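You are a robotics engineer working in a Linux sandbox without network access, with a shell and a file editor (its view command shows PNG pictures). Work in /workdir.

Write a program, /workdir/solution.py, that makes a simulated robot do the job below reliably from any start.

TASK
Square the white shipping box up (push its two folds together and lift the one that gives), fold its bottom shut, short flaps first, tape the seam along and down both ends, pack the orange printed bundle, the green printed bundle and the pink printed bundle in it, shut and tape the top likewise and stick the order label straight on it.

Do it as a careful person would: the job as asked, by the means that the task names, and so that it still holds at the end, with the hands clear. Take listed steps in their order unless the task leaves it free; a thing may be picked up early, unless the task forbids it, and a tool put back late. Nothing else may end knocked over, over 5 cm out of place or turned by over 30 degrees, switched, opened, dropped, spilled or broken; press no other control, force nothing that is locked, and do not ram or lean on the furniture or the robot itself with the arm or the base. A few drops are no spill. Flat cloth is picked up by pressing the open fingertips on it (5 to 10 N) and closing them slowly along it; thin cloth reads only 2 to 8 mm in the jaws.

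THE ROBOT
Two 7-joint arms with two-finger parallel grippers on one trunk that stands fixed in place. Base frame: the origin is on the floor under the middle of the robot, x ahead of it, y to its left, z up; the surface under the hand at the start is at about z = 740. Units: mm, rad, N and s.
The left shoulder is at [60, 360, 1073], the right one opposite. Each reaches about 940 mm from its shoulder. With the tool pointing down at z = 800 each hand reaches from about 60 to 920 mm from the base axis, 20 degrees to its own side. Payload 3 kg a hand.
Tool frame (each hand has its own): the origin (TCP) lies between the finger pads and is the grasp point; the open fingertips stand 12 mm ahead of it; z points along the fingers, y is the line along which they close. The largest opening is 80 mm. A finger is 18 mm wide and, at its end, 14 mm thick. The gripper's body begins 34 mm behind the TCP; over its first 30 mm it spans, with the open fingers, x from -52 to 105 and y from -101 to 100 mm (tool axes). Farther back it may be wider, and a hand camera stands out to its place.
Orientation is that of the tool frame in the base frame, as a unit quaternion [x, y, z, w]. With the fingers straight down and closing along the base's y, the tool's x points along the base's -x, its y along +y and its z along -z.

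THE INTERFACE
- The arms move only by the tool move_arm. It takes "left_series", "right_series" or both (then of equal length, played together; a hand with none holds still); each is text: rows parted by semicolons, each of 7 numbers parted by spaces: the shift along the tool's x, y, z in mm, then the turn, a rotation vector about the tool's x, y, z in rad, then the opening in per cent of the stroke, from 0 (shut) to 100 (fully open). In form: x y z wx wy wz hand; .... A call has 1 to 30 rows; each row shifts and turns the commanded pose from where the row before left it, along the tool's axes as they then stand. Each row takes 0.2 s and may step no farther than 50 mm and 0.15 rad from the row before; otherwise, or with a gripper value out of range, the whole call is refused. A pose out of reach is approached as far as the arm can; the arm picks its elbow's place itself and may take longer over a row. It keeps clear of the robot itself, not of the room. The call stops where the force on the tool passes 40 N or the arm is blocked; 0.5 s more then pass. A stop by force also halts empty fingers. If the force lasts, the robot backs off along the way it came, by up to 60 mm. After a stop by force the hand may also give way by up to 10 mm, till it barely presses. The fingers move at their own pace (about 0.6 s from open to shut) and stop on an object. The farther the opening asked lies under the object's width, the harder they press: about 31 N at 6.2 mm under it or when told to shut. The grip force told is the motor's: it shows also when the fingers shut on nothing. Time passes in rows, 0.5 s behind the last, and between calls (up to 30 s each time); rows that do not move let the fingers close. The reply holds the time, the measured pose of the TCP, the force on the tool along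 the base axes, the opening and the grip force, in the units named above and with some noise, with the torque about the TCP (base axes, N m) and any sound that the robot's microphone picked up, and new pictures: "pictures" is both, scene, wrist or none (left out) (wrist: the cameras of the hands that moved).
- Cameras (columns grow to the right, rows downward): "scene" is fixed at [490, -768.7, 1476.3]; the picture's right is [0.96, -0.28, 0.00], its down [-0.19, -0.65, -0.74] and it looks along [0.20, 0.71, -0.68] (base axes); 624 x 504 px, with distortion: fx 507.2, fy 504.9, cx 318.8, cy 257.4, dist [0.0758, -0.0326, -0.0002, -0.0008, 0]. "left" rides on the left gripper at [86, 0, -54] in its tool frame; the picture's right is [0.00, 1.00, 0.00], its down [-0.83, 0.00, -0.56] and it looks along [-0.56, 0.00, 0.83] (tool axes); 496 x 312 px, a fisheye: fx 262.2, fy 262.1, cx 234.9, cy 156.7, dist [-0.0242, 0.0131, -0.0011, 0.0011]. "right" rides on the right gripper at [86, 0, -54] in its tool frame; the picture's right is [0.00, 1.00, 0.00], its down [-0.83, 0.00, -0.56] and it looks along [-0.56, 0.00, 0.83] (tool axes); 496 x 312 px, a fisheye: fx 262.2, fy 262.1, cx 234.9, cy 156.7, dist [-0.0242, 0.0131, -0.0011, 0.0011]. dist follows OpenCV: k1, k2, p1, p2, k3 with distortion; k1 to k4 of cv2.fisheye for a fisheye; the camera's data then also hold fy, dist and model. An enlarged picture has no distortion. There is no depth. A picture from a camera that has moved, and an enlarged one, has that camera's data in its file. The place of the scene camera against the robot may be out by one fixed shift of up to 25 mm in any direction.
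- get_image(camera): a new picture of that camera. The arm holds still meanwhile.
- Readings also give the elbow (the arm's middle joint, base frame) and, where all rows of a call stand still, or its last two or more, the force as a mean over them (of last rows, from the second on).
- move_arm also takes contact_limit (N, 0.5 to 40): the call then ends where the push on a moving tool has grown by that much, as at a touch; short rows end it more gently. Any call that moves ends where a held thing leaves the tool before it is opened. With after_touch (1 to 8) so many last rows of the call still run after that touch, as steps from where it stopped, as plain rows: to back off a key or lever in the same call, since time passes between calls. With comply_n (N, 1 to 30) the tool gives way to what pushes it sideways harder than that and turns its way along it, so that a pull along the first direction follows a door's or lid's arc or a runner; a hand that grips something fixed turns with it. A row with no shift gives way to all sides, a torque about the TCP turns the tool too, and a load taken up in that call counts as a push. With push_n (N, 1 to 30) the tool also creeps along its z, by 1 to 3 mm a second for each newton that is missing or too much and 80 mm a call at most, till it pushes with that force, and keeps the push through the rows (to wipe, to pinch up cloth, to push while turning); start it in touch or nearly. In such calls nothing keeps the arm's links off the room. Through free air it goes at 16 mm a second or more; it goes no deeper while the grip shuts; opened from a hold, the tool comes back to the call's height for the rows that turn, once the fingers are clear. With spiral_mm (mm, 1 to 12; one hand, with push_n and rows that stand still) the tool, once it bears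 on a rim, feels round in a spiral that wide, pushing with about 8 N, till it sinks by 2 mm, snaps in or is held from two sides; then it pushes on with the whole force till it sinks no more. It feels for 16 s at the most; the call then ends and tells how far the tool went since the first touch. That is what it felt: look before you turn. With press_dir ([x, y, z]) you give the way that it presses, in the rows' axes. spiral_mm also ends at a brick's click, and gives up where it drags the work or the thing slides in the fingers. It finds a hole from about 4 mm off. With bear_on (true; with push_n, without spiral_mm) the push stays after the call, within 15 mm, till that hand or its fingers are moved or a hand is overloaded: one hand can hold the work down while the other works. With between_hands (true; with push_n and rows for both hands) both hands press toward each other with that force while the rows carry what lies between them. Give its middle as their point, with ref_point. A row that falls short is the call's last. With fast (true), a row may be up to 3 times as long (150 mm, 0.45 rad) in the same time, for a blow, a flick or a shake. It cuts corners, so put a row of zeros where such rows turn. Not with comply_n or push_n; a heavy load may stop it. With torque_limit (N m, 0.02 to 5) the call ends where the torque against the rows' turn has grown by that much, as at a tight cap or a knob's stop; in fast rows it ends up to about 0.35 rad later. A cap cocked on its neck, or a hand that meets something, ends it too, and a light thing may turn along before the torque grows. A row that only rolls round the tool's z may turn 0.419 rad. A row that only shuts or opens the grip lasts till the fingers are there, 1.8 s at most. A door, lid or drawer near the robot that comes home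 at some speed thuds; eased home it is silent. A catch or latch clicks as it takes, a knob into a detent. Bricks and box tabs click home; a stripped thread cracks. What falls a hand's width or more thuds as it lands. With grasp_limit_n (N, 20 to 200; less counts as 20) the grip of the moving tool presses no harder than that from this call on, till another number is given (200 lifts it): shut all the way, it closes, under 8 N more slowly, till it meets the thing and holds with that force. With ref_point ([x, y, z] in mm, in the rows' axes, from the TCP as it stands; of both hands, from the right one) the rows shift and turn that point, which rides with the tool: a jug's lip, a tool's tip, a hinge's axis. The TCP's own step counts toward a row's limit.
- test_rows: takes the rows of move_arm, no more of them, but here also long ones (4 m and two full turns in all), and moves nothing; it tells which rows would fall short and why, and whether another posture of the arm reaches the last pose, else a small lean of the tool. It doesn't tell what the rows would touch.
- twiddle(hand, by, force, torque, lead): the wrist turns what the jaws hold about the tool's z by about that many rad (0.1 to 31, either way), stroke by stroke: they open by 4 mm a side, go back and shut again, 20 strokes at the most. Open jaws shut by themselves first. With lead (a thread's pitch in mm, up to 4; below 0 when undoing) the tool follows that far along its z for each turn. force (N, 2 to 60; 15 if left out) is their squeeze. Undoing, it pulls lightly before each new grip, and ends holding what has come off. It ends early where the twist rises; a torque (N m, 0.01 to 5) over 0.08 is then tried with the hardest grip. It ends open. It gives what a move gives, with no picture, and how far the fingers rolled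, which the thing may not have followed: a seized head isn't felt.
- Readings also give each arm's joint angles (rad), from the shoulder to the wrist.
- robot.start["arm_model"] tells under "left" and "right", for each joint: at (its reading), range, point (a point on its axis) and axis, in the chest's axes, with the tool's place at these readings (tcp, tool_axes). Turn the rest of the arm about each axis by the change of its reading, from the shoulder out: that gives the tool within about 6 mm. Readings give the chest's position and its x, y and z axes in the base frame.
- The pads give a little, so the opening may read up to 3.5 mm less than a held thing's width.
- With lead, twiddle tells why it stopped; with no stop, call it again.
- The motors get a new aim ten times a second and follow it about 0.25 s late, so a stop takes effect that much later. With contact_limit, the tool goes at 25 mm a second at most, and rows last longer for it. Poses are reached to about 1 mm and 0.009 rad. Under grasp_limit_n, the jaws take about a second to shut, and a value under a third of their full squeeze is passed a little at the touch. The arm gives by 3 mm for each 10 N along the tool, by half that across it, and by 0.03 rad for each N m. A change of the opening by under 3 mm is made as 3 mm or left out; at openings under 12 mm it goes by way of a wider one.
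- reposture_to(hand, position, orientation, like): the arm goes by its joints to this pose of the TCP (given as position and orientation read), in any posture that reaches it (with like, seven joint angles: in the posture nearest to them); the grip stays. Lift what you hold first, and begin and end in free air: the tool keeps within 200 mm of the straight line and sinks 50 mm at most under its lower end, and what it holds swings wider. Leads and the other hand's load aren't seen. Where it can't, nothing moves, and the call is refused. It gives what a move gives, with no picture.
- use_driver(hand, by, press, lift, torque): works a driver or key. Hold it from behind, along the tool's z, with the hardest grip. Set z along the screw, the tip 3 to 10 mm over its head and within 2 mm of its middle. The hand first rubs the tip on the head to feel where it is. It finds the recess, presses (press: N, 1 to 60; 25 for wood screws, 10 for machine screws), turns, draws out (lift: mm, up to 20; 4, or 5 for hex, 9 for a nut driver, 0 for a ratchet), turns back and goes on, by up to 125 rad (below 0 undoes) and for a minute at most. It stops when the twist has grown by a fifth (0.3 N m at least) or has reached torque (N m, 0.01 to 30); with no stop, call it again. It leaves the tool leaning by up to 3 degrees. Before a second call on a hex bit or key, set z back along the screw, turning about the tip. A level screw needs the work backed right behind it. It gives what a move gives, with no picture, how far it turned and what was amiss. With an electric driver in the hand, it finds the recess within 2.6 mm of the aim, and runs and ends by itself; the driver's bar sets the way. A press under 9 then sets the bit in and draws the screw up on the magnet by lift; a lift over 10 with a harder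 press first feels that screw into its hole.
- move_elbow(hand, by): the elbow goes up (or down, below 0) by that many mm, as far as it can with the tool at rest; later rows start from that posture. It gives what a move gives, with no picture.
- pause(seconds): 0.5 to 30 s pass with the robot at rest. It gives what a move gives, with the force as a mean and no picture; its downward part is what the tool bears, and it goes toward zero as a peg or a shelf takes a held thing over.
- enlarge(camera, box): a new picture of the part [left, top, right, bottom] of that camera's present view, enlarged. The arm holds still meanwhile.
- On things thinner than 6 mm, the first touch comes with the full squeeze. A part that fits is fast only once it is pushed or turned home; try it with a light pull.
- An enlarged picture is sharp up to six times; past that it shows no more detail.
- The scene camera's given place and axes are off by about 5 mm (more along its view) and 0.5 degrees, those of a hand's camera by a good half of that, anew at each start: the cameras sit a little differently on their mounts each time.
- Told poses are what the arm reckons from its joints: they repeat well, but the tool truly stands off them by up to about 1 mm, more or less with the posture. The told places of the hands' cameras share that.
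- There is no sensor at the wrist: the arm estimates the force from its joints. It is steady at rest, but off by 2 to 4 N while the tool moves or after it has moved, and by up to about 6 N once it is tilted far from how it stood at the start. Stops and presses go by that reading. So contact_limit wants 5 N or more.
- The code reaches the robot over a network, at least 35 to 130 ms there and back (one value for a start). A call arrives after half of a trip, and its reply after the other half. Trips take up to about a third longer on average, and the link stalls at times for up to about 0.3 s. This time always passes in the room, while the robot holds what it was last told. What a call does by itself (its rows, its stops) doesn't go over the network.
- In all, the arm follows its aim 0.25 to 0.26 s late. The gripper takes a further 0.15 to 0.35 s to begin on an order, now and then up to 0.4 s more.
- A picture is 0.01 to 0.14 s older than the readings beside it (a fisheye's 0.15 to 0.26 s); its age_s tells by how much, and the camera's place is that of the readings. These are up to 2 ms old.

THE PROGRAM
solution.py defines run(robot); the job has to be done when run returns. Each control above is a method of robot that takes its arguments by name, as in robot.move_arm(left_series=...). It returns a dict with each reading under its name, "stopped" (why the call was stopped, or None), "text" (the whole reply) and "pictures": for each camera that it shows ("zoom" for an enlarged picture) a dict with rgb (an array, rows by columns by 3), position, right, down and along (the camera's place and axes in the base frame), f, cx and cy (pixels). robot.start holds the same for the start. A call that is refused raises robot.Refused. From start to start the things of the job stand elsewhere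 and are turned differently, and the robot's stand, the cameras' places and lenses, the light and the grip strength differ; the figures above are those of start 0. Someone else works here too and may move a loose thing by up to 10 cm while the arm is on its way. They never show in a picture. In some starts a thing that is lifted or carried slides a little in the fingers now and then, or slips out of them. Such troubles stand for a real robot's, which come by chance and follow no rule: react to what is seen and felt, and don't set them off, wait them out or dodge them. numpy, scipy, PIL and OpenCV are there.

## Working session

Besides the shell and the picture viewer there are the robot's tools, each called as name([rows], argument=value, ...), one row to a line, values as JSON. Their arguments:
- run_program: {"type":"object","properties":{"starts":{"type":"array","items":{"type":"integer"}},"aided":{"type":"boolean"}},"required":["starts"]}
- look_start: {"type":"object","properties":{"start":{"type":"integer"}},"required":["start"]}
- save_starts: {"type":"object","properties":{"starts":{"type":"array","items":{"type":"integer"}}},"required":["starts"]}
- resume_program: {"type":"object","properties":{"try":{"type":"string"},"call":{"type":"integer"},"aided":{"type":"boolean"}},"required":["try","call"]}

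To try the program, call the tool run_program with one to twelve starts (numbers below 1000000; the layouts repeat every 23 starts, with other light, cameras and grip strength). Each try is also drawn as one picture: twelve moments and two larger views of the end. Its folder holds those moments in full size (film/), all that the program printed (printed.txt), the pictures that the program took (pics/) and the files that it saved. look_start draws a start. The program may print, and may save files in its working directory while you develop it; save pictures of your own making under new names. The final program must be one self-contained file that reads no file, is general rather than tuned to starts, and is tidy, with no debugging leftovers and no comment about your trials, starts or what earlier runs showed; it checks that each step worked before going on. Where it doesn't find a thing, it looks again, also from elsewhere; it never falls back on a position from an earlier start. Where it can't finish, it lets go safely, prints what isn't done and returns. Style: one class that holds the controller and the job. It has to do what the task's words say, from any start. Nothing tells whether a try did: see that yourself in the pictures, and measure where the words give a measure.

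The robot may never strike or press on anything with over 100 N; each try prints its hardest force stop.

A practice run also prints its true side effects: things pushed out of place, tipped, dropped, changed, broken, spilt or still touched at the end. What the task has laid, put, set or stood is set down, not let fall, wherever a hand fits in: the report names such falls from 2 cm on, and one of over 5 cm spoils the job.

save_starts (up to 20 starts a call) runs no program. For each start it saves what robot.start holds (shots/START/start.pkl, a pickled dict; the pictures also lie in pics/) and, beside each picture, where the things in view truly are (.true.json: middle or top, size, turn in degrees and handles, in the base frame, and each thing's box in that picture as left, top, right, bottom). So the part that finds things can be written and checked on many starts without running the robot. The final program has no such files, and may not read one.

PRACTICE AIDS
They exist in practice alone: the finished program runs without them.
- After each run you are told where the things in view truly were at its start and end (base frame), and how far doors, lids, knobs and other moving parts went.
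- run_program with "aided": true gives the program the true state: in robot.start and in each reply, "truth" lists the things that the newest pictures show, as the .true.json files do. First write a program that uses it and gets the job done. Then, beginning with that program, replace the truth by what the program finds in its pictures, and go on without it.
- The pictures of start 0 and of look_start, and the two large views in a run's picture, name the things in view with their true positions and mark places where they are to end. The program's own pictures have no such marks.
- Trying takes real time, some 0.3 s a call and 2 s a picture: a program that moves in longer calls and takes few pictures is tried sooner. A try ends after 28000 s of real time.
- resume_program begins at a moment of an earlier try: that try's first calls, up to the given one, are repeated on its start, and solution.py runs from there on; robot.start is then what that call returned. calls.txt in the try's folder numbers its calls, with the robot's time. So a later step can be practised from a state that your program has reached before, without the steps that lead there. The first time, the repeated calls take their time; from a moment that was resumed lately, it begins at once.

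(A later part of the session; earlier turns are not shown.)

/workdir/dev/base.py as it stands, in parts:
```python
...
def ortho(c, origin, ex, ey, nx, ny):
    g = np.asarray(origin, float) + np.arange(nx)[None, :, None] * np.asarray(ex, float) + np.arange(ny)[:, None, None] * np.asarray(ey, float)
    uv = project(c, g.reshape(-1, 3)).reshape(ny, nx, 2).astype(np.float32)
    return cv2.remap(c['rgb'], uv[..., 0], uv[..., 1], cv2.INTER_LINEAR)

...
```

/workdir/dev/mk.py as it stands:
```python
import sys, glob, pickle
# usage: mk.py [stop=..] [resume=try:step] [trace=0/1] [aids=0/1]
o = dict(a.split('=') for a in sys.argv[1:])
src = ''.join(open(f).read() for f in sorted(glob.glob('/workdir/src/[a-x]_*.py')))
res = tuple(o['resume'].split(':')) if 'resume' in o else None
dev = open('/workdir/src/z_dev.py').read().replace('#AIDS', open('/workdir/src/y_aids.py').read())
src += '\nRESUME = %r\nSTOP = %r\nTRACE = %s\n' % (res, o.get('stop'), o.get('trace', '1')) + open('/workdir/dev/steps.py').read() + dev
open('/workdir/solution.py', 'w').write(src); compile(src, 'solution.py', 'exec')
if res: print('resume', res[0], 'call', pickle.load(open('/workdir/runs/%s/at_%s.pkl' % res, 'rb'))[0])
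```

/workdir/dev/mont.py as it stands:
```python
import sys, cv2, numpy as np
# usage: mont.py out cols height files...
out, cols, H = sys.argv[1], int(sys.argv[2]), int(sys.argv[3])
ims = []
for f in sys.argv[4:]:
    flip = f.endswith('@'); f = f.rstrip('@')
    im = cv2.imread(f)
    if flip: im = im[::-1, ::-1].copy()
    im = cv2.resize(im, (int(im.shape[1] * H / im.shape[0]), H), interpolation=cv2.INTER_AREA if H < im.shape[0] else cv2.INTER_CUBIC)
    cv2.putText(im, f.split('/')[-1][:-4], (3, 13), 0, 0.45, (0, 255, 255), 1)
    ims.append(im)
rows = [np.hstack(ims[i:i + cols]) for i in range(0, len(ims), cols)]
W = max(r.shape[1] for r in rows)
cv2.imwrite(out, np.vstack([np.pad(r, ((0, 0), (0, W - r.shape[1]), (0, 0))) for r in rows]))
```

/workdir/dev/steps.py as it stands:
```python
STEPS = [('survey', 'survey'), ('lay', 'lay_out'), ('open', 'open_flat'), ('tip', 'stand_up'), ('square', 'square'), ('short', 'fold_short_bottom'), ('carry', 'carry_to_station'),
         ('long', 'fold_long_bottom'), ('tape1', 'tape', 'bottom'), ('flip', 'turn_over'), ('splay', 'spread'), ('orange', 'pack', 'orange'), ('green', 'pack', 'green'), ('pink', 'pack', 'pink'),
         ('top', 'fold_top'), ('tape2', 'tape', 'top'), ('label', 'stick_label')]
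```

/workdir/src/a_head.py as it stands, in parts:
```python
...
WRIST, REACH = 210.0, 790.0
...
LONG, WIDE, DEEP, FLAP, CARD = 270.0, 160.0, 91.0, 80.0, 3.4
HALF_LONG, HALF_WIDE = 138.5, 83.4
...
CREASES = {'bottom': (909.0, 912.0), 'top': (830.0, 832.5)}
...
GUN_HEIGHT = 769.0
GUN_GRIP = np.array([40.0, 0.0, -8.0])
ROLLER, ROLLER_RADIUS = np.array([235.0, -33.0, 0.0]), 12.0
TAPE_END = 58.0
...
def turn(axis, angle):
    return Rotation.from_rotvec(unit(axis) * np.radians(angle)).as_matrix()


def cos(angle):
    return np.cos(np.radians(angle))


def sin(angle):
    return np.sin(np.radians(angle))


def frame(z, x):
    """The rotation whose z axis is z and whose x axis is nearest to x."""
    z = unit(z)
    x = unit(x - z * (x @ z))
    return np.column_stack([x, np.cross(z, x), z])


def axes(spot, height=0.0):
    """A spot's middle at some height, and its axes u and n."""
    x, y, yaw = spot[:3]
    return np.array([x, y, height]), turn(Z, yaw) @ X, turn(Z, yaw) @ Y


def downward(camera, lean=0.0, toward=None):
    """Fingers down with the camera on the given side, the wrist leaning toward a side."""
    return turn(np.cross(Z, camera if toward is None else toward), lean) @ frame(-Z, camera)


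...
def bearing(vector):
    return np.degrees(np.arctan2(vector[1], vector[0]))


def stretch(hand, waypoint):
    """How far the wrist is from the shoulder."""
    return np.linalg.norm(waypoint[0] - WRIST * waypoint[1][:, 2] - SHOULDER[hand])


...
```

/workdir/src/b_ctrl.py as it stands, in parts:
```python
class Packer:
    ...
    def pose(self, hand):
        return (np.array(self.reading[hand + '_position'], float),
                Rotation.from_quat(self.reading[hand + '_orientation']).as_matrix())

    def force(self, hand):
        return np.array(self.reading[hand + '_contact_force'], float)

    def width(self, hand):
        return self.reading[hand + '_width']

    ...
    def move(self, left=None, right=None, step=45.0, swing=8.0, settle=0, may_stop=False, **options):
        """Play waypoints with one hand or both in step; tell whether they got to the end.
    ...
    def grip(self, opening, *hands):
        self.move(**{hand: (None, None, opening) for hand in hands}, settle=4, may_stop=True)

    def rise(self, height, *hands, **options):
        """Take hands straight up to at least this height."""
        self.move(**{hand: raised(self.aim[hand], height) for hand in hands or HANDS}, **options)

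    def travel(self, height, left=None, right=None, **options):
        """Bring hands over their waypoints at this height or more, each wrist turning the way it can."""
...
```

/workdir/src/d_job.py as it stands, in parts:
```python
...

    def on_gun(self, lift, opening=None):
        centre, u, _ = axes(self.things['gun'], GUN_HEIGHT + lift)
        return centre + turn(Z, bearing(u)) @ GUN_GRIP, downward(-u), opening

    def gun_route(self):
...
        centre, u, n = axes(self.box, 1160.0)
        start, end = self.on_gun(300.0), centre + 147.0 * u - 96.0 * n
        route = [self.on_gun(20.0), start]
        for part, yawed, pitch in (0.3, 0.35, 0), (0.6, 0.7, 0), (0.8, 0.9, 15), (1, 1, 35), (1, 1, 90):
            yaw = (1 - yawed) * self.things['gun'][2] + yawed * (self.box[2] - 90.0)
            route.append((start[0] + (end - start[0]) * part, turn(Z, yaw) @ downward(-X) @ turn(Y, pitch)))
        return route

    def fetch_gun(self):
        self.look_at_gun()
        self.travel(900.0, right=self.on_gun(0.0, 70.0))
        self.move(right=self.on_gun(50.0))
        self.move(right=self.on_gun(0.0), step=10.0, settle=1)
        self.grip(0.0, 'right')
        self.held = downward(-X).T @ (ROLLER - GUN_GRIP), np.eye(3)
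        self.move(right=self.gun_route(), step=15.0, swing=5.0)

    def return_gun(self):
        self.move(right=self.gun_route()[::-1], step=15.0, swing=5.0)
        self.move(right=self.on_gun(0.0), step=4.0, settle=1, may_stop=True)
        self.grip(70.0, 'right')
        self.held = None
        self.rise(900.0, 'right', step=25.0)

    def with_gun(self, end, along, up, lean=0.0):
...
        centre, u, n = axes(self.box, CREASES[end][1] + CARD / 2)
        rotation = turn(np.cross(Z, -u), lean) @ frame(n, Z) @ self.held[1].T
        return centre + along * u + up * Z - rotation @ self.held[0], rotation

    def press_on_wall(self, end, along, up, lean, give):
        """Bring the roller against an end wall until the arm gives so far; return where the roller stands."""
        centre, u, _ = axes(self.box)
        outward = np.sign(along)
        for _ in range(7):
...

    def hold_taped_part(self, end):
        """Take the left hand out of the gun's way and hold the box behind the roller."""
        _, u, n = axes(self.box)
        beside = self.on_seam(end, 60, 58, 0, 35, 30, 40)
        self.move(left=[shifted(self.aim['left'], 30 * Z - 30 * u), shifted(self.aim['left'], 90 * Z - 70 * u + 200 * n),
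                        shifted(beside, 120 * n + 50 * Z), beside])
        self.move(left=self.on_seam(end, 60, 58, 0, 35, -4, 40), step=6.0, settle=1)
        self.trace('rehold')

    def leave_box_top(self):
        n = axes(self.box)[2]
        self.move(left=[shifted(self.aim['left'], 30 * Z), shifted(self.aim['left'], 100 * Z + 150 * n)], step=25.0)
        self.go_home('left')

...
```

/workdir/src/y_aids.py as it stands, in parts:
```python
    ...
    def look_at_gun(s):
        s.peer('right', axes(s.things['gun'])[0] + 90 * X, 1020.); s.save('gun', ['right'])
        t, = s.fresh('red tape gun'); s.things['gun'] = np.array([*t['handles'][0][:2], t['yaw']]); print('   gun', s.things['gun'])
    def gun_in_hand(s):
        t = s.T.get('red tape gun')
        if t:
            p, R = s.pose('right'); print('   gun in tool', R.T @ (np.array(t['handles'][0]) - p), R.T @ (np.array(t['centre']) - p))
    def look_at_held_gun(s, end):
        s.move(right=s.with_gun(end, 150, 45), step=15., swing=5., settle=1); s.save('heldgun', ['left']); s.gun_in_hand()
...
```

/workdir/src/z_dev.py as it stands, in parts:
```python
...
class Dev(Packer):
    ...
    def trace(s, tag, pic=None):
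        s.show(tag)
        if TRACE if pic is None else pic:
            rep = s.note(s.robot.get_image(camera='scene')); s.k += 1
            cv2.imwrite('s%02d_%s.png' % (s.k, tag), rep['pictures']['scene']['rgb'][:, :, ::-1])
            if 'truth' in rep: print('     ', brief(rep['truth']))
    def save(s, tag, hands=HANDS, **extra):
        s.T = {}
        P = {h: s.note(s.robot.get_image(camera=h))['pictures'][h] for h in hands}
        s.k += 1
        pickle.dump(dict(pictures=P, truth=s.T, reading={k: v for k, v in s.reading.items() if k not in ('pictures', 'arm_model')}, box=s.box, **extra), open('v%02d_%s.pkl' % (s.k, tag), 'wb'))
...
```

resume_program(try="050_start0", call=91, aided=true)

```text
start 0: the program ran to its end; ended at 341 s after 34 calls; force stops 0; side effects: order box back bottom is still touched; order box front bottom is still touched; tape gun is still touched; picture: runs/051_start0/film.png
truly, at the start (base frame, mm): white shipping box middle [703.0, 70.0, 742.0], turned -90.0 degrees; orange printed bundle middle [728.0, 265.0, 754.0], turned 1.0 degrees; white shipping box inside top [663.0, 70.0, 823.0], turned -90.0 degrees; green printed bundle middle [734.0, 340.0, 754.0], turned -1.0 degrees; pink printed bundle middle [692.0, 502.0, 754.0], turned 147.0 degrees; order label middle [773.0, -465.0, 815.0], turned -90.0 degrees; white shipping box right bottom flap middle [621.0, -145.0, 745.0], turned to -0.0 degrees (shut 90.0, open 0.0); white shipping box right wall middle [703.0, -145.0, 745.0], turned to 2.0 degrees (shut 90.0, open 0.0); red tape gun middle [742.0, -326.0, 769.0], turned 2.0 degrees; white shipping box back bottom flap middle [617.0, -90.0, 751.0], turned to 0.0 degrees (shut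 90.0, open 0.0); white shipping box back wall middle [703.0, -90.0, 751.0], turned to 178.0 degrees (shut 90.0, open 0.0); white shipping box right top flap middle [785.0, -145.0, 745.0], turned to -0.0 degrees (shut 90.0, open 0.0); white shipping box back top flap middle [789.0, -90.0, 751.0], turned to 0.0 degrees (shut 90.0, open 0.0); white shipping box left bottom flap middle [621.0, 125.0, 748.0], turned to 0.0 degrees (shut 90.0, open 0.0); label feeder middle [799.0, -465.0, 777.0], turned -90.0 degrees; white shipping box left wall middle [703.0, 125.0, 748.0], turned to 2.0 degrees (shut 90.0, open 0.0)
truly, at the end (base frame, mm): white shipping box middle [629.0, -132.0, 867.0], turned -20.0 degrees; orange printed bundle middle [728.0, 265.0, 754.0], turned 1.0 degrees; white shipping box inside top [657.0, -55.0, 906.0], turned -20.0 degrees; green printed bundle middle [734.0, 340.0, 754.0], turned -1.0 degrees; pink printed bundle middle [692.0, 502.0, 754.0], turned 147.0 degrees; order label middle [773.0, -465.0, 815.0], turned -90.0 degrees; white shipping box left bottom flap middle [567.0, -23.0, 907.0], turned to 92.0 degrees (shut 90.0, open 0.0); white shipping box left wall middle [529.0, -8.0, 866.0], turned to 89.4 degrees (shut 90.0, open 0.0); red tape gun middle [833.0, -119.0, 995.0], turned -16.0 degrees; white shipping box front bottom flap middle [643.0, -94.0, 912.0], turned to 90.2 degrees (shut 90.0, open 0.0); white shipping box back bottom flap middle [672.0, -17.0, 912.0], turned to 90.4 degrees (shut 90.0, open 0.0); white shipping box left top flap middle [529.0, -9.0, 784.0], turned to 0.0 degrees (shut 90.0, open 0.0); white shipping box back wall middle [686.0, 21.0, 867.0], turned to 90.6 degrees (shut 90.0, open 0.0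); white shipping box right bottom flap middle [748.0, -88.0, 907.0], turned to 92.6 degrees (shut 90.0, open 0.0); white shipping box right wall middle [786.0, -102.0, 867.0], turned to 89.4 degrees (shut 90.0, open 0.0); white shipping box front top flap middle [630.0, -131.0, 780.0], turned to 1.7 degrees (shut 90.0, open 0.0)
truly, parts that move: white shipping box right bottom flap turns from 90 (shut) to 0 (open) degrees: -0 at the start, -0 to 152.2 on the way, 92.6 at the end; white shipping box right wall turns from 90 (shut) to 0 (open) degrees: 2 at the start, 2 to 131.9 on the way, 89.4 at the end; white shipping box back bottom flap turns from 90 (shut) to 0 (open) degrees: 0 at the start, -0.5 to 90.4 on the way, 90.4 at the end; white shipping box back wall turns from 90 (shut) to 0 (open) degrees: 178 at the start, 48.1 to 178 on the way, 90.6 at the end; white shipping box right top flap turns from 90 (shut) to 0 (open) degrees: -0 at the start, -0 to -0 on the way, -0 at the end; white shipping box back top flap turns from 90 (shut) to 0 (open) degrees: 0 at the start, 0 to 0.5 on the way, 0.3 at the end; white shipping box left bottom flap turns from 90 (shut) to 0 (open) degrees: 0 at the start, 0 to 151.2 on the way, 92 at the end; white shipping box left wall turns from 90 (shut) to 0 (open) degrees: 2 at the start, 2 to 131.9 on the way, 89.4 at the end
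== long call 91 {'left': (1.03, 'j4', 89), 'right': (0.04, 'j7', 79)}
closed #94 t=256 L[698 -33 933] f[-2.3 -3. 6.1] w0 R[672 -99 932] f[0.9 3.5 7.1] w0
      BOX[630, -131, 866] y-20 t90 Bw=90 bbf=85 btf=0 fbf=86 ftf=1 lbf=92 lw=90 rbf=93 rtf=-0 rw=90
let up #98 t=292 L[ 718 24 1038] f[-1.7 0.5 -1.9] w0 R[ 671 -100 928] f[-1.1 1.4 7.6] w0
      BOX[630, -132, 866] y-20 t90 Bw=90 bbf=50 btf=0 fbf=90 ftf=2 lbf=92 lw=90 rbf=93 rtf=-0 rw=90
astride #101 t=302 L[551 -19 928] f[ 0.8 1.6 10.7] w48 R[ 671 -100 928] f[-1.4 0.6 7.2] w0
      BOX[630, -132, 866] y-20 t90 Bw=90 bbf=90 fbf=90 ftf=2 lbf=92 ltf=0 lw=90 rbf=93 rtf=-0 rw=90
held #103 t=303 L[551 -19 928] f[ 0.3 1.9 10.8] w48 R[ 671 -101 983] f[-0.3 -0.7 -0.7] w0
      BOX[629, -132, 866] y-20 t90 Bw=90 bbf=90 btf=0 fbf=90 ftf=2 lbf=92 ltf=0 lw=90 rbf=93 rw=90
== tape1 call 104 {'left': (0.25, 'j7', 101), 'right': (1.01, 'j4', 93)}
   gun [ 649. -347.    2.]
   gun in tool [38.5 -0.6 -7.3] [-55.5  17.2  -5.9]
FAILED the tape gun does not meet the box [('tape', 561), ('start_tape', 538), ('press_on_wall', 531)]
failed #124 t=341 L[550 -19 929] f[-2.6 2.7 10.5] w48 R[ 814 -105 1050] f[ 2.6 -4. -9.2] w23
      BOX[629, -132, 867] y-20 t90 Bw=91 bbf=90 fbf=90 ftf=2 lbf=92 ltf=0 lw=89 rbf=93 rw=89
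[[0.703, 0.326, -0.152, 2.136, -1.628, 0.094, 1.826], [0.016, 0.696, 0.162, 1.506, 1.801, 1.114, 0.845]]
```

```bash
cd /workdir; tail -12 runs/051_start0/calls.txt | cut -c1-330; python3 - <<'E'
import pickle,cv2,glob
f=glob.glob('runs/051_start0/v*heldgun.pkl')[0]; d=pickle.load(open(f,'rb')); cv2.imwrite('/tmp/a.png',d['pictures']['left']['rgb'][:,:,::-1])
f=glob.glob('runs/051_start0/v*_gun.pkl')[0]; d=pickle.load(open(f,'rb')); cv2.imwrite('/tmp/b.png',d['pictures']['right']['rgb'][:,:,::-1])
E
python3 dev/mont.py /tmp/m.png 3 400 /tmp/a.png /tmp/b.png runs/051_start0/s*failed.png
```

```text
114 328.7 s move_arm
115 328.7 s get_image
116 331.1 s move_arm
117 332.2 s move_arm
118 333.8 s move_arm
119 335.4 s move_arm
120 336.5 s move_arm
121 337.9 s move_arm
122 339.0 s move_arm
123 340.2 s move_arm
124 341.3 s move_arm
125 341.4 s get_image
```

View /tmp/m.png

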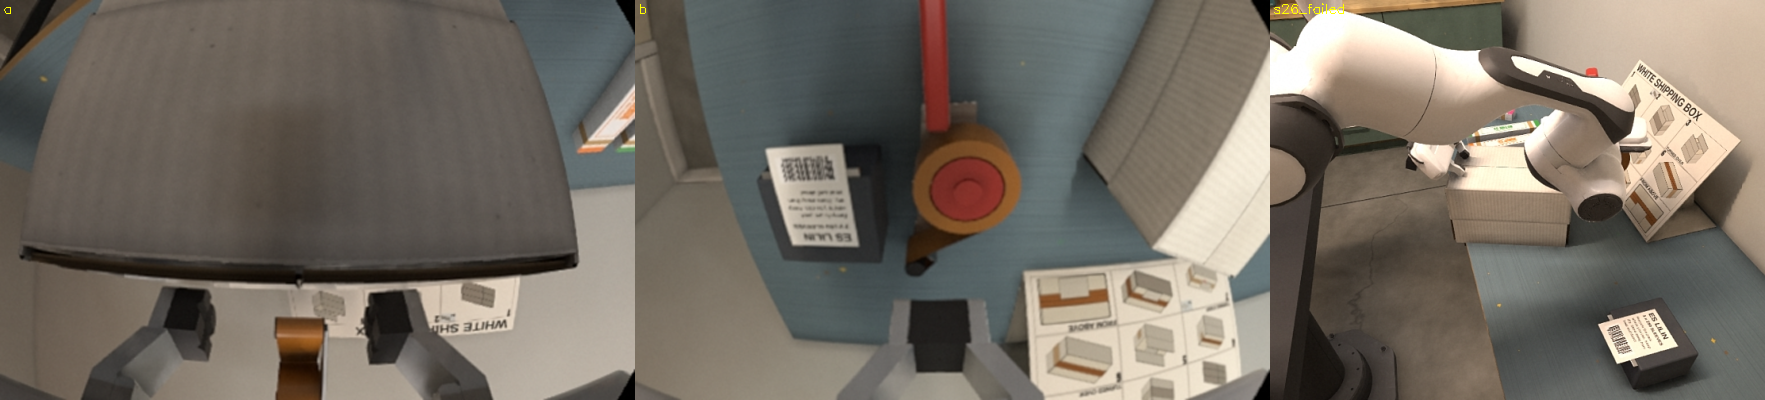

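```bash
cd /workdir; cat > src/y_exp.py <<'E'
    def press_on_wall(s, end, along, up, lean, give):
        c, u, n = axes(s.box)
        for a in np.arange(along + 4, along - 17, -2):
            s.move(right=s.with_gun(end, a, up, lean), step=3.0, settle=2)
            p, R = s.pose('right'); print('%.1f give %.1f F %.1f w %.1f' % (a, (p + R @ s.held[0] - c) @ u - a, s.force('right') @ u, s.width('right')), s.reading['right_ft_torque'], s.reading['right_gripper_force'], s.heard)
        s.heard = ''
        for w in range(-50, -10, 8):
            s.move(right=s.with_gun(end, a + 4, w, lean), step=4.0, settle=2)
            p, R = s.pose('right'); print('up %.1f give %.1f F %.1f w %.1f' % (w, (p + R @ s.held[0] - c) @ u - a - 4, s.force('right') @ u, s.width('right')), s.heard)
        raise RuntimeError('x')
E
sed -i "s|open('/workdir/src/y_aids.py').read())|open('/workdir/src/y_aids.py').read() + open('/workdir/src/y_exp.py').read())|" dev/mk.py; python3 dev/mk.py stop=flip resume=051_start0:tape1; sed -n 1,3p runs/051_start0/calls.txt
```

```text
resume 051_start0 call 104
1 0.8 s move_arm
2 1.8 s reposture_to
3 3.2 s reposture_to
```

resume_program(try="051_start0", call=104, aided=true)

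```text
start 0: the program ran to its end; ended at 352 s after 30 calls; force stops 0; side effects: order box back bottom is still touched; order box front bottom is still touched; tape gun is still touched; picture: runs/052_start0/film.png
truly, at the start (base frame, mm): white shipping box middle [703.0, 70.0, 742.0], turned -90.0 degrees; orange printed bundle middle [728.0, 265.0, 754.0], turned 1.0 degrees; white shipping box inside top [663.0, 70.0, 823.0], turned -90.0 degrees; green printed bundle middle [734.0, 340.0, 754.0], turned -1.0 degrees; pink printed bundle middle [692.0, 502.0, 754.0], turned 147.0 degrees; order label middle [773.0, -465.0, 815.0], turned -90.0 degrees; white shipping box right bottom flap middle [621.0, -145.0, 745.0], turned to -0.0 degrees (shut 90.0, open 0.0); white shipping box right wall middle [703.0, -145.0, 745.0], turned to 2.0 degrees (shut 90.0, open 0.0); red tape gun middle [742.0, -326.0, 769.0], turned 2.0 degrees; white shipping box back bottom flap middle [617.0, -90.0, 751.0], turned to 0.0 degrees (shut 90.0, open 0.0); white shipping box back wall middle [703.0, -90.0, 751.0], turned to 178.0 degrees (shut 90.0, open 0.0); white shipping box right top flap middle [785.0, -145.0, 745.0], turned to -0.0 degrees (shut 90.0, open 0.0); white shipping box back top flap middle [789.0, -90.0, 751.0], turned to 0.0 degrees (shut 90.0, open 0.0); white shipping box left bottom flap middle [621.0, 125.0, 748.0], turned to 0.0 degrees (shut 90.0, open 0.0); label feeder middle [799.0, -465.0, 777.0], turned -90.0 degrees; white shipping box left wall middle [703.0, 125.0, 748.0], turned to 2.0 degrees (shut 90.0, open 0.0)
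truly, at the end (base frame, mm): white shipping box middle [629.0, -132.0, 866.0], turned -20.0 degrees; orange printed bundle middle [728.0, 265.0, 754.0], turned 1.0 degrees; white shipping box inside top [657.0, -55.0, 906.0], turned -20.0 degrees; green printed bundle middle [734.0, 340.0, 754.0], turned -1.0 degrees; pink printed bundle middle [692.0, 502.0, 754.0], turned 147.0 degrees; order label middle [773.0, -465.0, 815.0], turned -90.0 degrees; white shipping box left bottom flap middle [567.0, -23.0, 907.0], turned to 92.0 degrees (shut 90.0, open 0.0); white shipping box left wall middle [529.0, -9.0, 866.0], turned to 89.4 degrees (shut 90.0, open 0.0); red tape gun middle [838.0, -121.0, 1034.0], turned -14.0 degrees; white shipping box front bottom flap middle [643.0, -94.0, 912.0], turned to 90.2 degrees (shut 90.0, open 0.0); white shipping box back bottom flap middle [672.0, -17.0, 912.0], turned to 90.4 degrees (shut 90.0, open 0.0); white shipping box left top flap middle [529.0, -9.0, 784.0], turned to 0.0 degrees (shut 90.0, open 0.0); white shipping box back wall middle [686.0, 21.0, 867.0], turned to 90.6 degrees (shut 90.0, open 0.0); white shipping box right bottom flap middle [748.0, -88.0, 907.0], turned to 92.6 degrees (shut 90.0, open 0.0); white shipping box front top flap middle [630.0, -131.0, 780.0], turned to 1.7 degrees (shut 90.0, open 0.0); white shipping box right wall middle [786.0, -102.0, 867.0], turned to 89.4 degrees (shut 90.0, open 0.0)
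truly, parts that move: white shipping box right bottom flap turns from 90 (shut) to 0 (open) degrees: -0 at the start, -0 to 92.7 on the way, 92.6 at the end; white shipping box right wall turns from 90 (shut) to 0 (open) degrees: 2 at the start, 2 to 89.9 on the way, 89.4 at the end; white shipping box back bottom flap turns from 90 (shut) to 0 (open) degrees: 0 at the start, 0 to 90.4 on the way, 90.4 at the end; white shipping box back wall turns from 90 (shut) to 0 (open) degrees: 178 at the start, 90.1 to 178 on the way, 90.6 at the end; white shipping box right top flap turns from 90 (shut) to 0 (open) degrees: -0 at the start, -0 to -0 on the way, -0 at the end; white shipping box back top flap turns from 90 (shut) to 0 (open) degrees: 0 at the start, 0 to 0.5 on the way, 0.3 at the end; white shipping box left bottom flap turns from 90 (shut) to 0 (open) degrees: 0 at the start, 0 to 92.1 on the way, 92 at the end; white shipping box left wall turns from 90 (shut) to 0 (open) degrees: 2 at the start, 2 to 89.9 on the way, 89.4 at the end
== tape1 call 104 {'left': (0.25, 'j7', 101), 'right': (1.01, 'j4', 93)}
   gun [ 649. -347.    2.]
   gun in tool [38.3 -0.5 -7.5] [-55.7  17.3  -6.1]
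154.5 give -0.6 F -1.0 w 22.0 [0.45, -0.45, -0.38] 31.1 
152.5 give 0.5 F -0.6 w 22.0 [0.55, -0.55, -0.32] 30.7 
150.5 give 1.8 F 1.4 w 22.0 [0.43, -0.86, -0.47] 30.5 
148.5 give 3.3 F 1.9 w 22.0 [0.31, -1.05, -0.42] 31.0 
146.5 give 4.4 F 2.5 w 22.0 [0.23, -0.93, -0.54] 31.1 
144.5 give 5.6 F 2.9 w 22.0 [0.26, -1.17, -0.54] 30.5 
142.5 give 6.2 F 2.9 w 22.3 [0.23, -1.2, -0.39] 30.9 
140.5 give 5.2 F 2.7 w 22.3 [0.3, -1.33, -0.61] 31.0 
138.5 give 5.2 F 2.9 w 22.3 [0.28, -1.34, -0.62] 30.8 
136.5 give 5.5 F 3.0 w 22.7 [0.37, -1.29, -0.49] 30.8 
134.5 give 6.0 F 3.0 w 23.0 [0.11, -1.27, -0.38] 31.0 
up -50.0 give 1.8 F 0.3 w 23.0 
up -42.0 give 2.2 F -0.2 w 23.0 
up -34.0 give 2.6 F 0.1 w 23.0 
up -26.0 give 2.2 F 0.3 w 23.0 
up -18.0 give 2.2 F 0.2 w 23.0 
FAILED x [('tape', 561), ('start_tape', 538), ('press_on_wall', 880)]
failed #133 t=352 L[550 -19 928] f[-2.3 2.7 10.1] w48 R[ 821 -107 1089] f[-0.5 -2. -8.4] w23
      BOX[629, -132, 866] y-20 t90 Bw=91 bbf=90 fbf=90 ftf=2 lbf=92 ltf=0 lw=89 rbf=93 rw=89
[[0.703, 0.326, -0.152, 2.136, -1.627, 0.094, 1.824], [0.016, 0.66, 0.162, 1.471, 1.772, 1.1, 0.937]]
```

```bash
cd /workdir; for r in 035 036 037; do echo "=========== $r"; sed -n '/^def job/,$p' runs/${r}_start0/solution.py | cut -c1-200; grep -v BOX runs/${r}_start0/printed.txt | cut -c1-130 | head -24; done; ls runs/034_start0 runs/036_start0; python3 - <<'E'
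import pickle,cv2,glob
f=glob.glob('runs/052_start0/v*_gun.pkl')[0]; d=pickle.load(open(f,'rb'))
import sys; sys.path.insert(0,'dev')
from base import *
c=d['pictures']['right']
im=ortho(c,[649-70,-347+100,790],[0.5,0,0],[0,-0.5,0],720,360); cv2.imwrite('/tmp/b.png',im[:,:,::-1])
E
```

```text
=========== 035
def job(b, robot):
    b.grip['left'] = 40
    G = Gun([654.5, -90, 913.7], 20); u, n = G.u, G.n
    b.move(left=[(b.pos('left') + 60 * Z + 30 * n,), ([650, 250, 1080],)], right=[G.at(-200, 40, 10), G.at(-50, 50, 0)])
    R1 = rot(Z, -110) @ DOWN
    b.move(right=[([700, -280, 1160], b.ori('right')), ([700, -300, 1130], R1)], turn=0.1); b.pic('right'); gun_truth(b)
    b.move(right=[([684, -346, 1050], DOWN), ([684, -346, 820],)], turn=0.1); b.pic('right'); gun_truth(b)
    b.move(right=([684, -346, 768],), step=5, hold=2); b.show('down'); b.move(right=(None, None, 70), hold=3); b.move(right=([684, -346, 950],)); snap(b, 'put'); gun_truth(b)
    T = G.c + 138 * u - 40 * Z
    for al, d in (([-0.25, 0.75, -0.6], 260),):
        p, R = b.look('right', T, d, al, right=[-1, -0.3, 0]); print(p); res = arms(b)['right'].report([(p, R)])
        b.move(right=[([700, -350, 1050], R), (p, R)], soft=True); b.show('look'); b.pic('right', 'r1'); zoom(b, 'right', 'r2', T, 45)
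    T = G.c - 138 * u - 40 * Z
    p, R = b.look('left', T, 260, [0.7, -0.45, -0.55], right=[-0.5, -1, 0]); print(p)
    b.move(left=[([450, 200, 1080], R), (p, R)], soft=True); b.show('look'); b.pic('left', 'l1'); zoom(b, 'left', 'l2', T, 60)
   gun [697.0, -360.0, 1127.0] -110.0 1 [[713.0, -267.0, 1129.0]] in tool [35.5  0.3 -0.2] [-57.4  17.    1.2]
FAIL t=424 stopped in row 26 (right hand): the held thing left the tool; L[ 650 249 1070] f[-0.5 1.5 -2.2] w32 e10 R[ 685 -345 854
FAILED stopped in row 26 (right hand): the held thing left the tool; the commanded pose is now the measured one
failed t=424 stopped in row 26 (right hand): the held thing left the tool; L[ 650 249 1070] f[-0.5 1.5 -2.2] w32 e10 R[ 685 -345 8
=========== 036
def job(b, robot):
    G = Gun([656, -86, 913.7], 19); u, n = G.u, G.n
    b.move(right=([684, -346, 1000], DOWN, 70)); snap(b, 'put'); gun_truth(b)
    H = np.array([t for t in b.rep['truth'] if t['name'] == 'red tape gun'][0]['handles'][0])
    zoom(b, 'scene', 'g1', H + [70, 0, 0], 70)
    T = G.c + 138 * u - 40 * Z
    for al, d in (([-0.25, 0.75, -0.6], 260),):
        p, R = b.look('right', T, d, al, right=[-1, -0.3, 0]); print(p); res = arms(b)['right'].report([(p, R)])
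        b.move(right=[([700, -350, 1050], R), (p, R)], soft=True); b.show('look'); b.pic('right', 'r1'); zoom(b, 'right', 'r2', T, 45)
    T = G.c - 138 * u - 40 * Z
    p, R = b.look('left', T, 260, [0.7, -0.45, -0.55], right=[-0.5, -1, 0]); print(p)
    b.move(left=[([450, 200, 1080], R), (p, R)], soft=True); b.show('look'); b.pic('left', 'l1'); zoom(b, 'left', 'l2', T, 60)
    R = rot(Z, 2) @ DOWN
    b.move(right=[([700, -350, 1050],), (H + [35, 1, 200], R, 70)])
    for dz in (0, -6, -10):
        P = H + [35, 1, dz]
        b.move(right=[(H + [35, 1, 50], R, 70), (P,)], step=20); b.move(right=(None, None, 0), hold=4)
        b.show('grip%d' % dz); t0 = np.array(b.last['right_ft_torque'])
        o = []
        for a in (1, 2, 3, 5, 8):
            b.move(right=(P, R @ rot([0, 1, 0], a)), hold=2); o.append(round(b.last['right_ft_torque'][1] - t0[1], 2))
        print(o, b.force('right'), b.last['right_gripper_force']); b.move(right=(None, None, 70), hold=3)
    b.move(right=(H + [35, 1, 150], R, 70)); snap(b, 'end'); gun_truth(b)
put t=426 L[ 650 249 1070] f[-0.7 1.8 -2.9] w32 e0 R[ 683 -348 1000] f[ 0. -0.7 -0.3] w56 e2
   gun [735.0, -346.0, 769.0] 2.0 0 [[642.0, -366.0, 769.0]] in tool [ 42.4 -18.9 230.8] [-50.8   0.2 231.2]
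[ 821.5 -233.5 1007. ]
   m=0.64 q0=[-0.08  1.    0.39  0.75 -0.01  1.5  -1.73] q1=[-0.08  1.    0.39  0.75 -0.01  1.5  -1.73] elbow=[ 368. -354. 1181.] 
   m=0.59 q0=[ 0.33  1.06 -0.65  0.7   0.85  1.64 -1.95] q1=[ 0.33  1.06 -0.65  0.7   0.85  1.64 -1.95] elbow=[ 367. -307. 1171.] 
   m=0.42 q0=[-0.33  1.31  1.41  0.69 -0.95  1.67 -1.5 ] q1=[-0.33  1.31  1.41  0.69 -0.95  1.67 -1.5 ] elbow=[ 379. -384. 1141.] 
   m=0.20 q0=[-2.67 -1.33  1.63  0.66  1.67  1.88 -2.01] q1=[-2.67 -1.33  1.63  0.66  1.67  1.88 -2.01] elbow=[ 372. -292. 1143.] 
   m=0.05 q0=[ 2.81 -1.32 -1.7   0.68 -0.99  1.68 -1.49] q1=[ 2.81 -1.32 -1.7   0.68 -0.99  1.68 -1.49] elbow=[ 379. -384. 1140.] 
look t=430 L[ 649 249 1070] f[-0.7 0.6 -2.1] w32 e0 R[ 820 -234 1009] f[-0.6 -0.5 0.5] w56 e2
[388.2  44.3 931.9]
look t=435 L[ 465 204 1081] f[-0.8 4.4 -5. ] w32 e0 R[ 821 -234 1008] f[-0.3 -0.2 -0.3] w56 e1
grip0 t=444 L[ 465 204 1081] f[-2. 3.9 -4.8] w32 e0 R[ 678 -365 769] f[-0.8 -1.8 1. ] w22 e1
[np.float64(-0.11), np.float64(-0.29), np.float64(-0.33), np.float64(-0.25), np.float64(-0.22)] [-0.5  0.   0.7] 30.9
grip-6 t=455 L[ 465 204 1080] f[-1.7 4.2 -4.3] w32 e0 R[ 678 -366 763] f[ 0.9 -0.5 -0.2] w22 e1
[np.float64(-0.59), np.float64(-0.47), np.float64(-0.74), np.float64(-0.59), np.float64(-0.62)] [ 0.6 -0.9  1.1] 31.4
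grip-10 t=467 L[ 465 204 1081] f[-2.5 3.9 -4.4] w32 e0 R[ 677 -365 758] f[ 0.7 0.4 -0.2] w22 e1
[np.float64(-0.07), np.float64(-0.21), np.float64(-0.18), np.float64(-0.02), np.float64(-0.19)] [ 0.4 -0.5  0.3] 30.7
end t=476 L[ 465 204 1080] f[-2.4 3.6 -4.4] w32 e0 R[ 677 -366 918] f[ 0.4 -0.2 -1.6] w56 e1
   gun [735.0, -345.0, 769.0] 3.0 0 [[643.0, -366.0, 769.0]] in tool [ 34.4   1.5 149.2] [-58.5  18.2 149.5]
=========== 037
def job(b, robot):
    t = gun(b); H = np.array(t['handles'][0]); Rg = rot(Z, t['yaw'])
    b.move(right=(H + [10, 0, 60], Rg @ DOWN, 0), hold=2); b.move(right=(H + [10, 0, 10],), step=3, contact_limit=5); b.show('top')
    b.move(right=(H + [10, 0, 60], Rg @ DOWN, 70), hold=2)
    for dx, dz, phi in ((35, 0, 0), (40, -8, 0), (40, -6, 12)):
        t = gun(b); H = np.array(t['handles'][0]); Rg = rot(Z, t['yaw'])
        R = Rg @ DOWN @ rot([0, 1, 0], -phi); P = H + Rg @ [dx, 0, dz]
        b.move(right=[(P + 50 * Z, R, 70), (P + 15 * Z,)], step=20); b.move(right=(P,), step=3, contact_limit=6); b.show('at'); P = b.pos('right')
        b.move(right=(None, None, 0), hold=4)
        b.move(right=(P + 60 * Z,), step=6); o = [gun(b)['tilt']]
        for st in (15, 30, 45):
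            b.move(right=[(P + 150 * Z,), (P + 60 * Z,)], step=st); o.append(gun(b)['tilt'])
            if o[-1] > 12: break
        print(dx, dz, phi, o, b.last['right_ft_torque']); gun_truth(b); zoom(b, 'scene', 'g%d' % phi, P + 60 * Z, 80)
        b.move(right=(P,), step=6); b.move(right=(None, None, 70), hold=3); b.move(right=(P + 100 * Z,))
top t=481 stopped in row 13 (right hand): the force on the tool changed L[ 465 204 1081] f[-2.6 3.8 -4.3] w32 e0 R[ 653 -365 798] 
at t=485 L[ 465 204 1081] f[-1.8 4.2 -4.2] w32 e0 R[ 678 -365 769] f[ 1.4 -1.5 1.3] w56 e1
35 0 0 [0, 0, 4, 18] [0.0, 0.42, -0.1]
   gun [733.0, -344.0, 812.0] 3.0 18 [[645.0, -366.0, 841.0]] in tool [ 32.9   0.2 -10.2] [-56.   17.4  19.5]
at t=505 L[ 465 204 1081] f[-2. 4. -4.6] w32 e0 R[ 684 -363 761] f[ 0.1 -0.1 -0.8] w56 e1
40 -8 0 [0, 0, 0, 10] [-0.38, 0.25, -0.18]
   gun [737.0, -342.0, 820.0] 3.0 10 [[646.0, -364.0, 837.0]] in tool [ 38.7   0.8 -15.3] [-53.5  17.5   1.1]
at t=525 L[ 465 204 1081] f[-2.7 3.4 -4.8] w32 e0 R[ 685 -360 764] f[ 0.1 -1.2 0. ] w56 e2
40 -6 12 [0, 0, 1, 8] [0.06, 0.14, -0.18]
   gun [736.0, -338.0, 821.0] 4.0 8 [[645.0, -362.0, 835.0]] in tool [ 37.    0.2 -18.6] [-50.8  17.3  13.9]
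runs/034_start0:
calls.txt
film
film.png
pics
printed.txt
s01_down.pkl
s01_down.png
solution.py
z1.pkl
z1.png
z2.pkl
z2.png
z3.pkl
z3.png
z4.pkl
z4.png

runs/036_start0:
calls.txt
film
film.png
g1.pkl
g1.png
l1.pkl
l1.png
l2.pkl
l2.png
pics
printed.txt
r1.pkl
r1.png
r2.pkl
r2.png
s01_put.pkl
s01_put.png
s02_end.pkl
s02_end.png
solution.py
```

View /tmp/b.png

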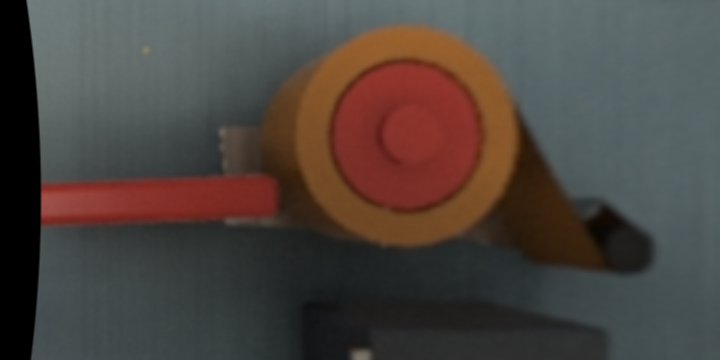

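```bash
cd /workdir; sed -i 's/GUN_GRIP = np.array(\[40.0, 0.0, -8.0\])/GUN_GRIP = np.array([57.0, 0.0, -2.0])/' src/a_head.py; cat > src/y_exp.py <<'E'
    def press_on_wall(s, end, along, up, lean, give):
        c, u, n = axes(s.box)
        def go(a, w, tag, step=3.):
            s.move(right=s.with_gun(end, a, w, lean), step=step, settle=2)
            p, R = s.pose('right'); print('%s %.1f give %.1f F %.1f w %.1f' % (tag, a, (p + R @ s.held[0] - c) @ u - a, s.force('right') @ u, s.width('right')), s.heard)
        for a in np.arange(148.5, 140, -1.2):
            s.heard = ''
            go(156, -58, 'off'); go(a, -58, 'in'); go(a, -15, 'up', 5.)
            if 'rip' in s.heard: break
            s.move(right=s.with_gun(end, 156, -15, lean), step=5.)
        for a in np.arange(a, 134, -1.5): go(a, -15, 'more')
        go(156, -15, 'off'); s.save('x', ['left']); s.gun_in_hand()
        raise RuntimeError('x')
E
python3 dev/mk.py stop=flip resume=051_start0:tape1 trace=0
```

```text
resume 051_start0 call 104
```

resume_program(try="051_start0", call=104, aided=true)

```text
start 0: the program ran to its end; ended at 370 s after 35 calls; force stops 0; side effects: order box back bottom is still touched; order box front bottom is still touched; tape gun is still touched; picture: runs/053_start0/film.png
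truly, at the start (base frame, mm): white shipping box middle [703.0, 70.0, 742.0], turned -90.0 degrees; orange printed bundle middle [728.0, 265.0, 754.0], turned 1.0 degrees; white shipping box inside top [663.0, 70.0, 823.0], turned -90.0 degrees; green printed bundle middle [734.0, 340.0, 754.0], turned -1.0 degrees; pink printed bundle middle [692.0, 502.0, 754.0], turned 147.0 degrees; order label middle [773.0, -465.0, 815.0], turned -90.0 degrees; white shipping box right bottom flap middle [621.0, -145.0, 745.0], turned to -0.0 degrees (shut 90.0, open 0.0); white shipping box right wall middle [703.0, -145.0, 745.0], turned to 2.0 degrees (shut 90.0, open 0.0); red tape gun middle [742.0, -326.0, 769.0], turned 2.0 degrees; white shipping box back bottom flap middle [617.0, -90.0, 751.0], turned to 0.0 degrees (shut 90.0, open 0.0); white shipping box back wall middle [703.0, -90.0, 751.0], turned to 178.0 degrees (shut 90.0, open 0.0); white shipping box right top flap middle [785.0, -145.0, 745.0], turned to -0.0 degrees (shut 90.0, open 0.0); white shipping box back top flap middle [789.0, -90.0, 751.0], turned to 0.0 degrees (shut 90.0, open 0.0); white shipping box left bottom flap middle [621.0, 125.0, 748.0], turned to 0.0 degrees (shut 90.0, open 0.0); label feeder middle [799.0, -465.0, 777.0], turned -90.0 degrees; white shipping box left wall middle [703.0, 125.0, 748.0], turned to 2.0 degrees (shut 90.0, open 0.0)
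truly, at the end (base frame, mm): white shipping box middle [629.0, -132.0, 866.0], turned -20.0 degrees; orange printed bundle middle [728.0, 265.0, 754.0], turned 1.0 degrees; white shipping box inside top [657.0, -55.0, 906.0], turned -20.0 degrees; green printed bundle middle [734.0, 340.0, 754.0], turned -1.0 degrees; pink printed bundle middle [692.0, 502.0, 754.0], turned 147.0 degrees; order label middle [773.0, -465.0, 815.0], turned -90.0 degrees; white shipping box left bottom flap middle [567.0, -23.0, 907.0], turned to 92.0 degrees (shut 90.0, open 0.0); red tape gun middle [853.0, -116.0, 1038.0], turned 85.0 degrees; white shipping box left wall middle [529.0, -9.0, 866.0], turned to 89.4 degrees (shut 90.0, open 0.0); white shipping box front bottom flap middle [643.0, -94.0, 912.0], turned to 90.2 degrees (shut 90.0, open 0.0); white shipping box back bottom flap middle [673.0, -17.0, 912.0], turned to 90.4 degrees (shut 90.0, open 0.0); white shipping box left top flap middle [529.0, -9.0, 784.0], turned to 0.0 degrees (shut 90.0, open 0.0); white shipping box back wall middle [686.0, 21.0, 866.0], turned to 90.6 degrees (shut 90.0, open 0.0); white shipping box right bottom flap middle [748.0, -88.0, 906.0], turned to 92.5 degrees (shut 90.0, open 0.0); white shipping box front top flap middle [630.0, -131.0, 780.0], turned to 1.7 degrees (shut 90.0, open 0.0); white shipping box right wall middle [787.0, -102.0, 866.0], turned to 89.4 degrees (shut 90.0, open 0.0)
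truly, parts that move: white shipping box right bottom flap turns from 90 (shut) to 0 (open) degrees: -0 at the start, -0 to 92.6 on the way, 92.5 at the end; white shipping box right wall turns from 90 (shut) to 0 (open) degrees: 2 at the start, 2 to 89.5 on the way, 89.4 at the end; white shipping box back bottom flap turns from 90 (shut) to 0 (open) degrees: 0 at the start, 0 to 90.4 on the way, 90.4 at the end; white shipping box back wall turns from 90 (shut) to 0 (open) degrees: 178 at the start, 90.5 to 178 on the way, 90.6 at the end; white shipping box right top flap turns from 90 (shut) to 0 (open) degrees: -0 at the start, -0 to -0 on the way, -0 at the end; white shipping box back top flap turns from 90 (shut) to 0 (open) degrees: 0 at the start, 0 to 0 on the way, 0 at the end; white shipping box left bottom flap turns from 90 (shut) to 0 (open) degrees: 0 at the start, 0 to 92 on the way, 92 at the end; white shipping box left wall turns from 90 (shut) to 0 (open) degrees: 2 at the start, 2 to 89.5 on the way, 89.4 at the end
== tape1 call 104 {'left': (0.25, 'j7', 101), 'right': (1.01, 'j4', 93)}
   gun [ 649. -347.    2.]
   gun in tool [57.3  0.2  7.1] [-35.6  17.2   8.4]
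off 156.0 give -0.5 F -0.8 w 22.0 
in 148.5 give 3.6 F 1.5 w 22.0 
up 148.5 give 3.5 F 0.2 w 22.0 
off 156.0 give -0.9 F -2.5 w 22.0 
in 147.3 give 4.6 F 2.1 w 22.0 
up 147.3 give 4.4 F 0.5 w 22.0 
off 156.0 give -0.8 F -1.9 w 22.0 
in 146.1 give 5.2 F 3.0 w 22.0 
up 146.1 give 4.8 F 2.3 w 22.0 rip
more 146.1 give 5.0 F 2.3 w 22.0 rip
more 144.6 give 6.1 F 3.2 w 22.0 rip
more 143.1 give 6.6 F 3.1 w 22.0 rip
more 141.6 give 6.3 F 3.4 w 22.3 rip
more 140.1 give 7.1 F 3.6 w 22.3 rip
more 138.6 give 6.9 F 4.2 w 22.3 rip
more 137.1 give 7.3 F 4.0 w 22.3 rip
more 135.6 give 7.4 F 4.0 w 22.7 rip
more 134.1 give 7.1 F 4.2 w 23.0 rip
off 156.0 give -1.5 F -2.0 w 22.0 rip
   gun in tool [56.5 -0.2  7.5] [-37.4  17.3   8.2]
FAILED x [('tape', 561), ('start_tape', 538), ('press_on_wall', 883)]
failed #138 t=370 L[550 -20 929] f[-1. 2.4 10.5] w48 R[ 834 -118 1076] f[-2.5 -0.9 -8. ] w22
      BOX[629, -132, 866] y-20 t90 Bw=91 bbf=90 fbf=90 ftf=2 lbf=92 ltf=0 lw=89 rbf=92 rw=89
[[0.703, 0.326, -0.152, 2.135, -1.628, 0.094, 1.826], [0.037, 0.717, 0.11, 1.408, 1.775, 1.136, 0.962]]
```

```bash
cd /workdir; : > src/y_exp.py; python3 - <<'E'
p='src/d_job.py'; s=open(p).read()
a=s.index("    def on_gun("); b=s.index("    def hold_taped_part")
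s=s[:a]+'''    def on_gun(self, lift, opening=None):
        centre, u, _ = axes(self.things['gun'], GUN_HEIGHT + lift)
        return centre + turn(Z, bearing(u)) @ GUN_GRIP, downward(-u, 12.0), opening

    def gun_route(self):
        """The way from the lying gun to where it hangs head down by the box; the jaws stay level."""
        centre, u, n = axes(self.box, 1150.0)
        start, end = self.on_gun(300.0), centre + 147.0 * u - 96.0 * n
        route = [self.on_gun(20.0), start]
        for part, yawed, pitch in (0.3, 0.35, 0), (0.6, 0.7, 0), (0.8, 0.9, 15), (1, 1, 35), (1, 1, 90):
            yaw = (1 - yawed) * self.things['gun'][2] + yawed * (self.box[2] - 90.0)
            route.append((start[0] + (end - start[0]) * part, turn(Z, yaw) @ turn(Y, pitch) @ downward(-X, 12.0)))
        return route

    def fetch_gun(self):
        self.look_at_gun()
        self.travel(900.0, right=self.on_gun(0.0, 70.0))
        self.move(right=self.on_gun(50.0))
        self.move(right=self.on_gun(0.0), step=10.0, settle=1)
        self.trace('at gun', False)
        self.grip(0.0, 'right')
        in_hand = downward(-X, 12.0).T
        self.held = in_hand @ (ROLLER - GUN_GRIP), in_hand
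        self.move(right=self.gun_route(), step=15.0, swing=5.0)

    def return_gun(self):
        self.move(right=self.gun_route()[::-1], step=15.0, swing=5.0)
        self.move(right=self.on_gun(0.0), step=4.0, settle=1, may_stop=True)
        self.grip(70.0, 'right')
        self.held = None
        self.rise(900.0, 'right', step=25.0)

    def with_gun(self, end, along, up, lean=0.0):
        """The waypoint that puts the roller's axis over the seam; lean tips the handle toward the robot."""
        centre, u, n = axes(self.box, CREASES[end][1] + CARD / 2)
        rotation = turn(n, -lean) @ frame(-n, -Z) @ self.held[1].T
        return centre + along * u + up * Z - rotation @ self.held[0], rotation

    def feel_wall(self, end, along, up, lean):
        """Bring the roller toward an end wall until the arm gives; return where along the seam it stands."""
        centre, u, _ = axes(self.box)
        outward = np.sign(along)
        for _ in range(8):
            self.move(right=self.with_gun(end, along, up, lean), step=3.0, settle=2)
            place, rotation = self.pose('right')
            stands = (place + rotation @ self.held[0] - centre) @ u
            if (stands - along) * outward > 2.4:
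                return stands
            along = stands - 3.5 * outward
        raise RuntimeError('the tape gun does not meet the box')

    def start_tape(self, end, push):
        """Stick the tape low on the far end and roll it over the edge; return the roller's height on top."""
        face = HALF_LONG + ROLLER_RADIUS
        lean = next((lean for lean in range(-24, 0, 2)
                     if stretch('right', self.with_gun(end, face + 15, -TAPE_END, lean)) < REACH), 0)
        self.move(right=[self.with_gun(end, face + 15, 30), self.with_gun(end, face + 15, -TAPE_END, lean)], step=15.0, swing=5.0)
        self.move(right=self.with_gun(end, face + 5, -TAPE_END, lean), step=5.0)
        stands = self.feel_wall(end, face, -TAPE_END, lean)
        print('   far wall', stands - face, lean)
        self.box[:2] += (stands - face) * axes(self.box)[1][:2]
        self.move(right=self.with_gun(end, face - push, -TAPE_END, lean), step=3.0, settle=2)
        self.trace('wall')
        self.move(right=[self.with_gun(end, face - push, -18, lean), self.with_gun(end, face - 6, -6, lean)], step=4.0)
        self.trace('wall top ' + self.heard, False)
        self.move(right=[self.with_gun(end, HALF_LONG + np.interp(up, [0, 60], [7, 11]) * cos(up),
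                                       -3 + np.interp(up, [0, 90], [10, 17]) * sin(up), lean * (1 - up / 90))
                         for up in range(15, 91, 15)] + [self.with_gun(end, HALF_LONG - 6, 16)], step=3.0, swing=3.0, settle=2)
        free, height = self.force('right')[2], 16.0
        while self.force('right')[2] - free < 7.0:
            height -= 1.2
            if height < 0.0:
                raise RuntimeError('the roller does not come down on the box')
            self.move(right=self.with_gun(end, HALF_LONG - 6, height), settle=2)
        print('   top', height, self.force('right')[2] - free)
        return height

    def tape(self, end):
        """Run one strip up the far end, along the seam and down the near end, and cut it."""
        self.fetch_gun()
        self.look_at_held_gun(end)
        for push in 11.0, 16.0, 20.0:
            self.heard = ''
            height = self.start_tape(end, push)
            self.move(right=self.with_gun(end, 60, height), step=8.0)
            if 'rip' in self.heard:
                break
            self.move(right=self.with_gun(end, 60, 30), step=8.0)
        else:
            raise RuntimeError('the tape does not stick')
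        self.move(right=self.with_gun(end, 0, height), step=8.0)
        self.trace('middle')
        self.hold_taped_part(end)
        self.move(right=[self.with_gun(end, along, height - lean / 25, lean)
                         for along, lean in ((-40, 10), (-80, 25), (-120, 40), (-HALF_LONG, 45))], step=8.0)
        self.trace('edge')
        self.move(right=[self.with_gun(end, -HALF_LONG - 13 * sin(over), height - 13.5 + 13 * cos(over), 55)
                         for over in range(15, 91, 15)] + [self.with_gun(end, -HALF_LONG - 13.5, height - 20, 55)], step=3.0)
        stands = self.feel_wall(end, -HALF_LONG - 11, height - 20, 55)
        print('   near wall', stands + HALF_LONG + ROLLER_RADIUS)
        low = height - 10 - TAPE_END
        self.move(right=[self.with_gun(end, stands + 5.5, up, 55) for up in (height - 21, low)], step=4.0, settle=1)
        self.trace('down')
        self.heard = ''
        for lean in range(45, 24, -5):
            blade = max(ROLLER_RADIUS, 26 * cos(lean) - 11 * sin(lean))
            self.move(right=self.with_gun(end, stands + 3.5 + ROLLER_RADIUS - blade, low, lean), step=5.0, swing=2.0, settle=1)
            if 'snap' in self.heard:
                break
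        else:
            raise RuntimeError('the tape is not cut')
        print('   cut at', lean)
        self.move(right=self.with_gun(end, stands - 50, low, lean), step=5.0)
        self.leave_box_top()
        self.move(right=[self.with_gun(end, stands - 50, 60, lean), self.with_gun(end, -100, 70, 15)], step=15.0, swing=5.0)
        self.return_gun()

'''+s[b:]
open(p,'w').write(s)
p='src/y_aids.py'; s=open(p).read()
s=s.replace("axes(s.things['gun'])[0] + 90 * X, 1020.","axes(s.things['gun'])[0] + 50 * X, 1030.")
s=s.replace("print('   gun in tool', R.T @ (np.array(t['handles'][0]) - p), R.T @ (np.array(t['centre']) - p))","Q = s.held[1].T @ R.T; print('   gun in hand', Q @ (np.array(t['handles'][0]) - p) + GUN_GRIP, Q @ (np.array(t['centre']) - p) + GUN_GRIP)")
open(p,'w').write(s)
E
python3 dev/mk.py stop=orange resume=051_start0:tape1 trace=0
```

```text
resume 051_start0 call 104
```

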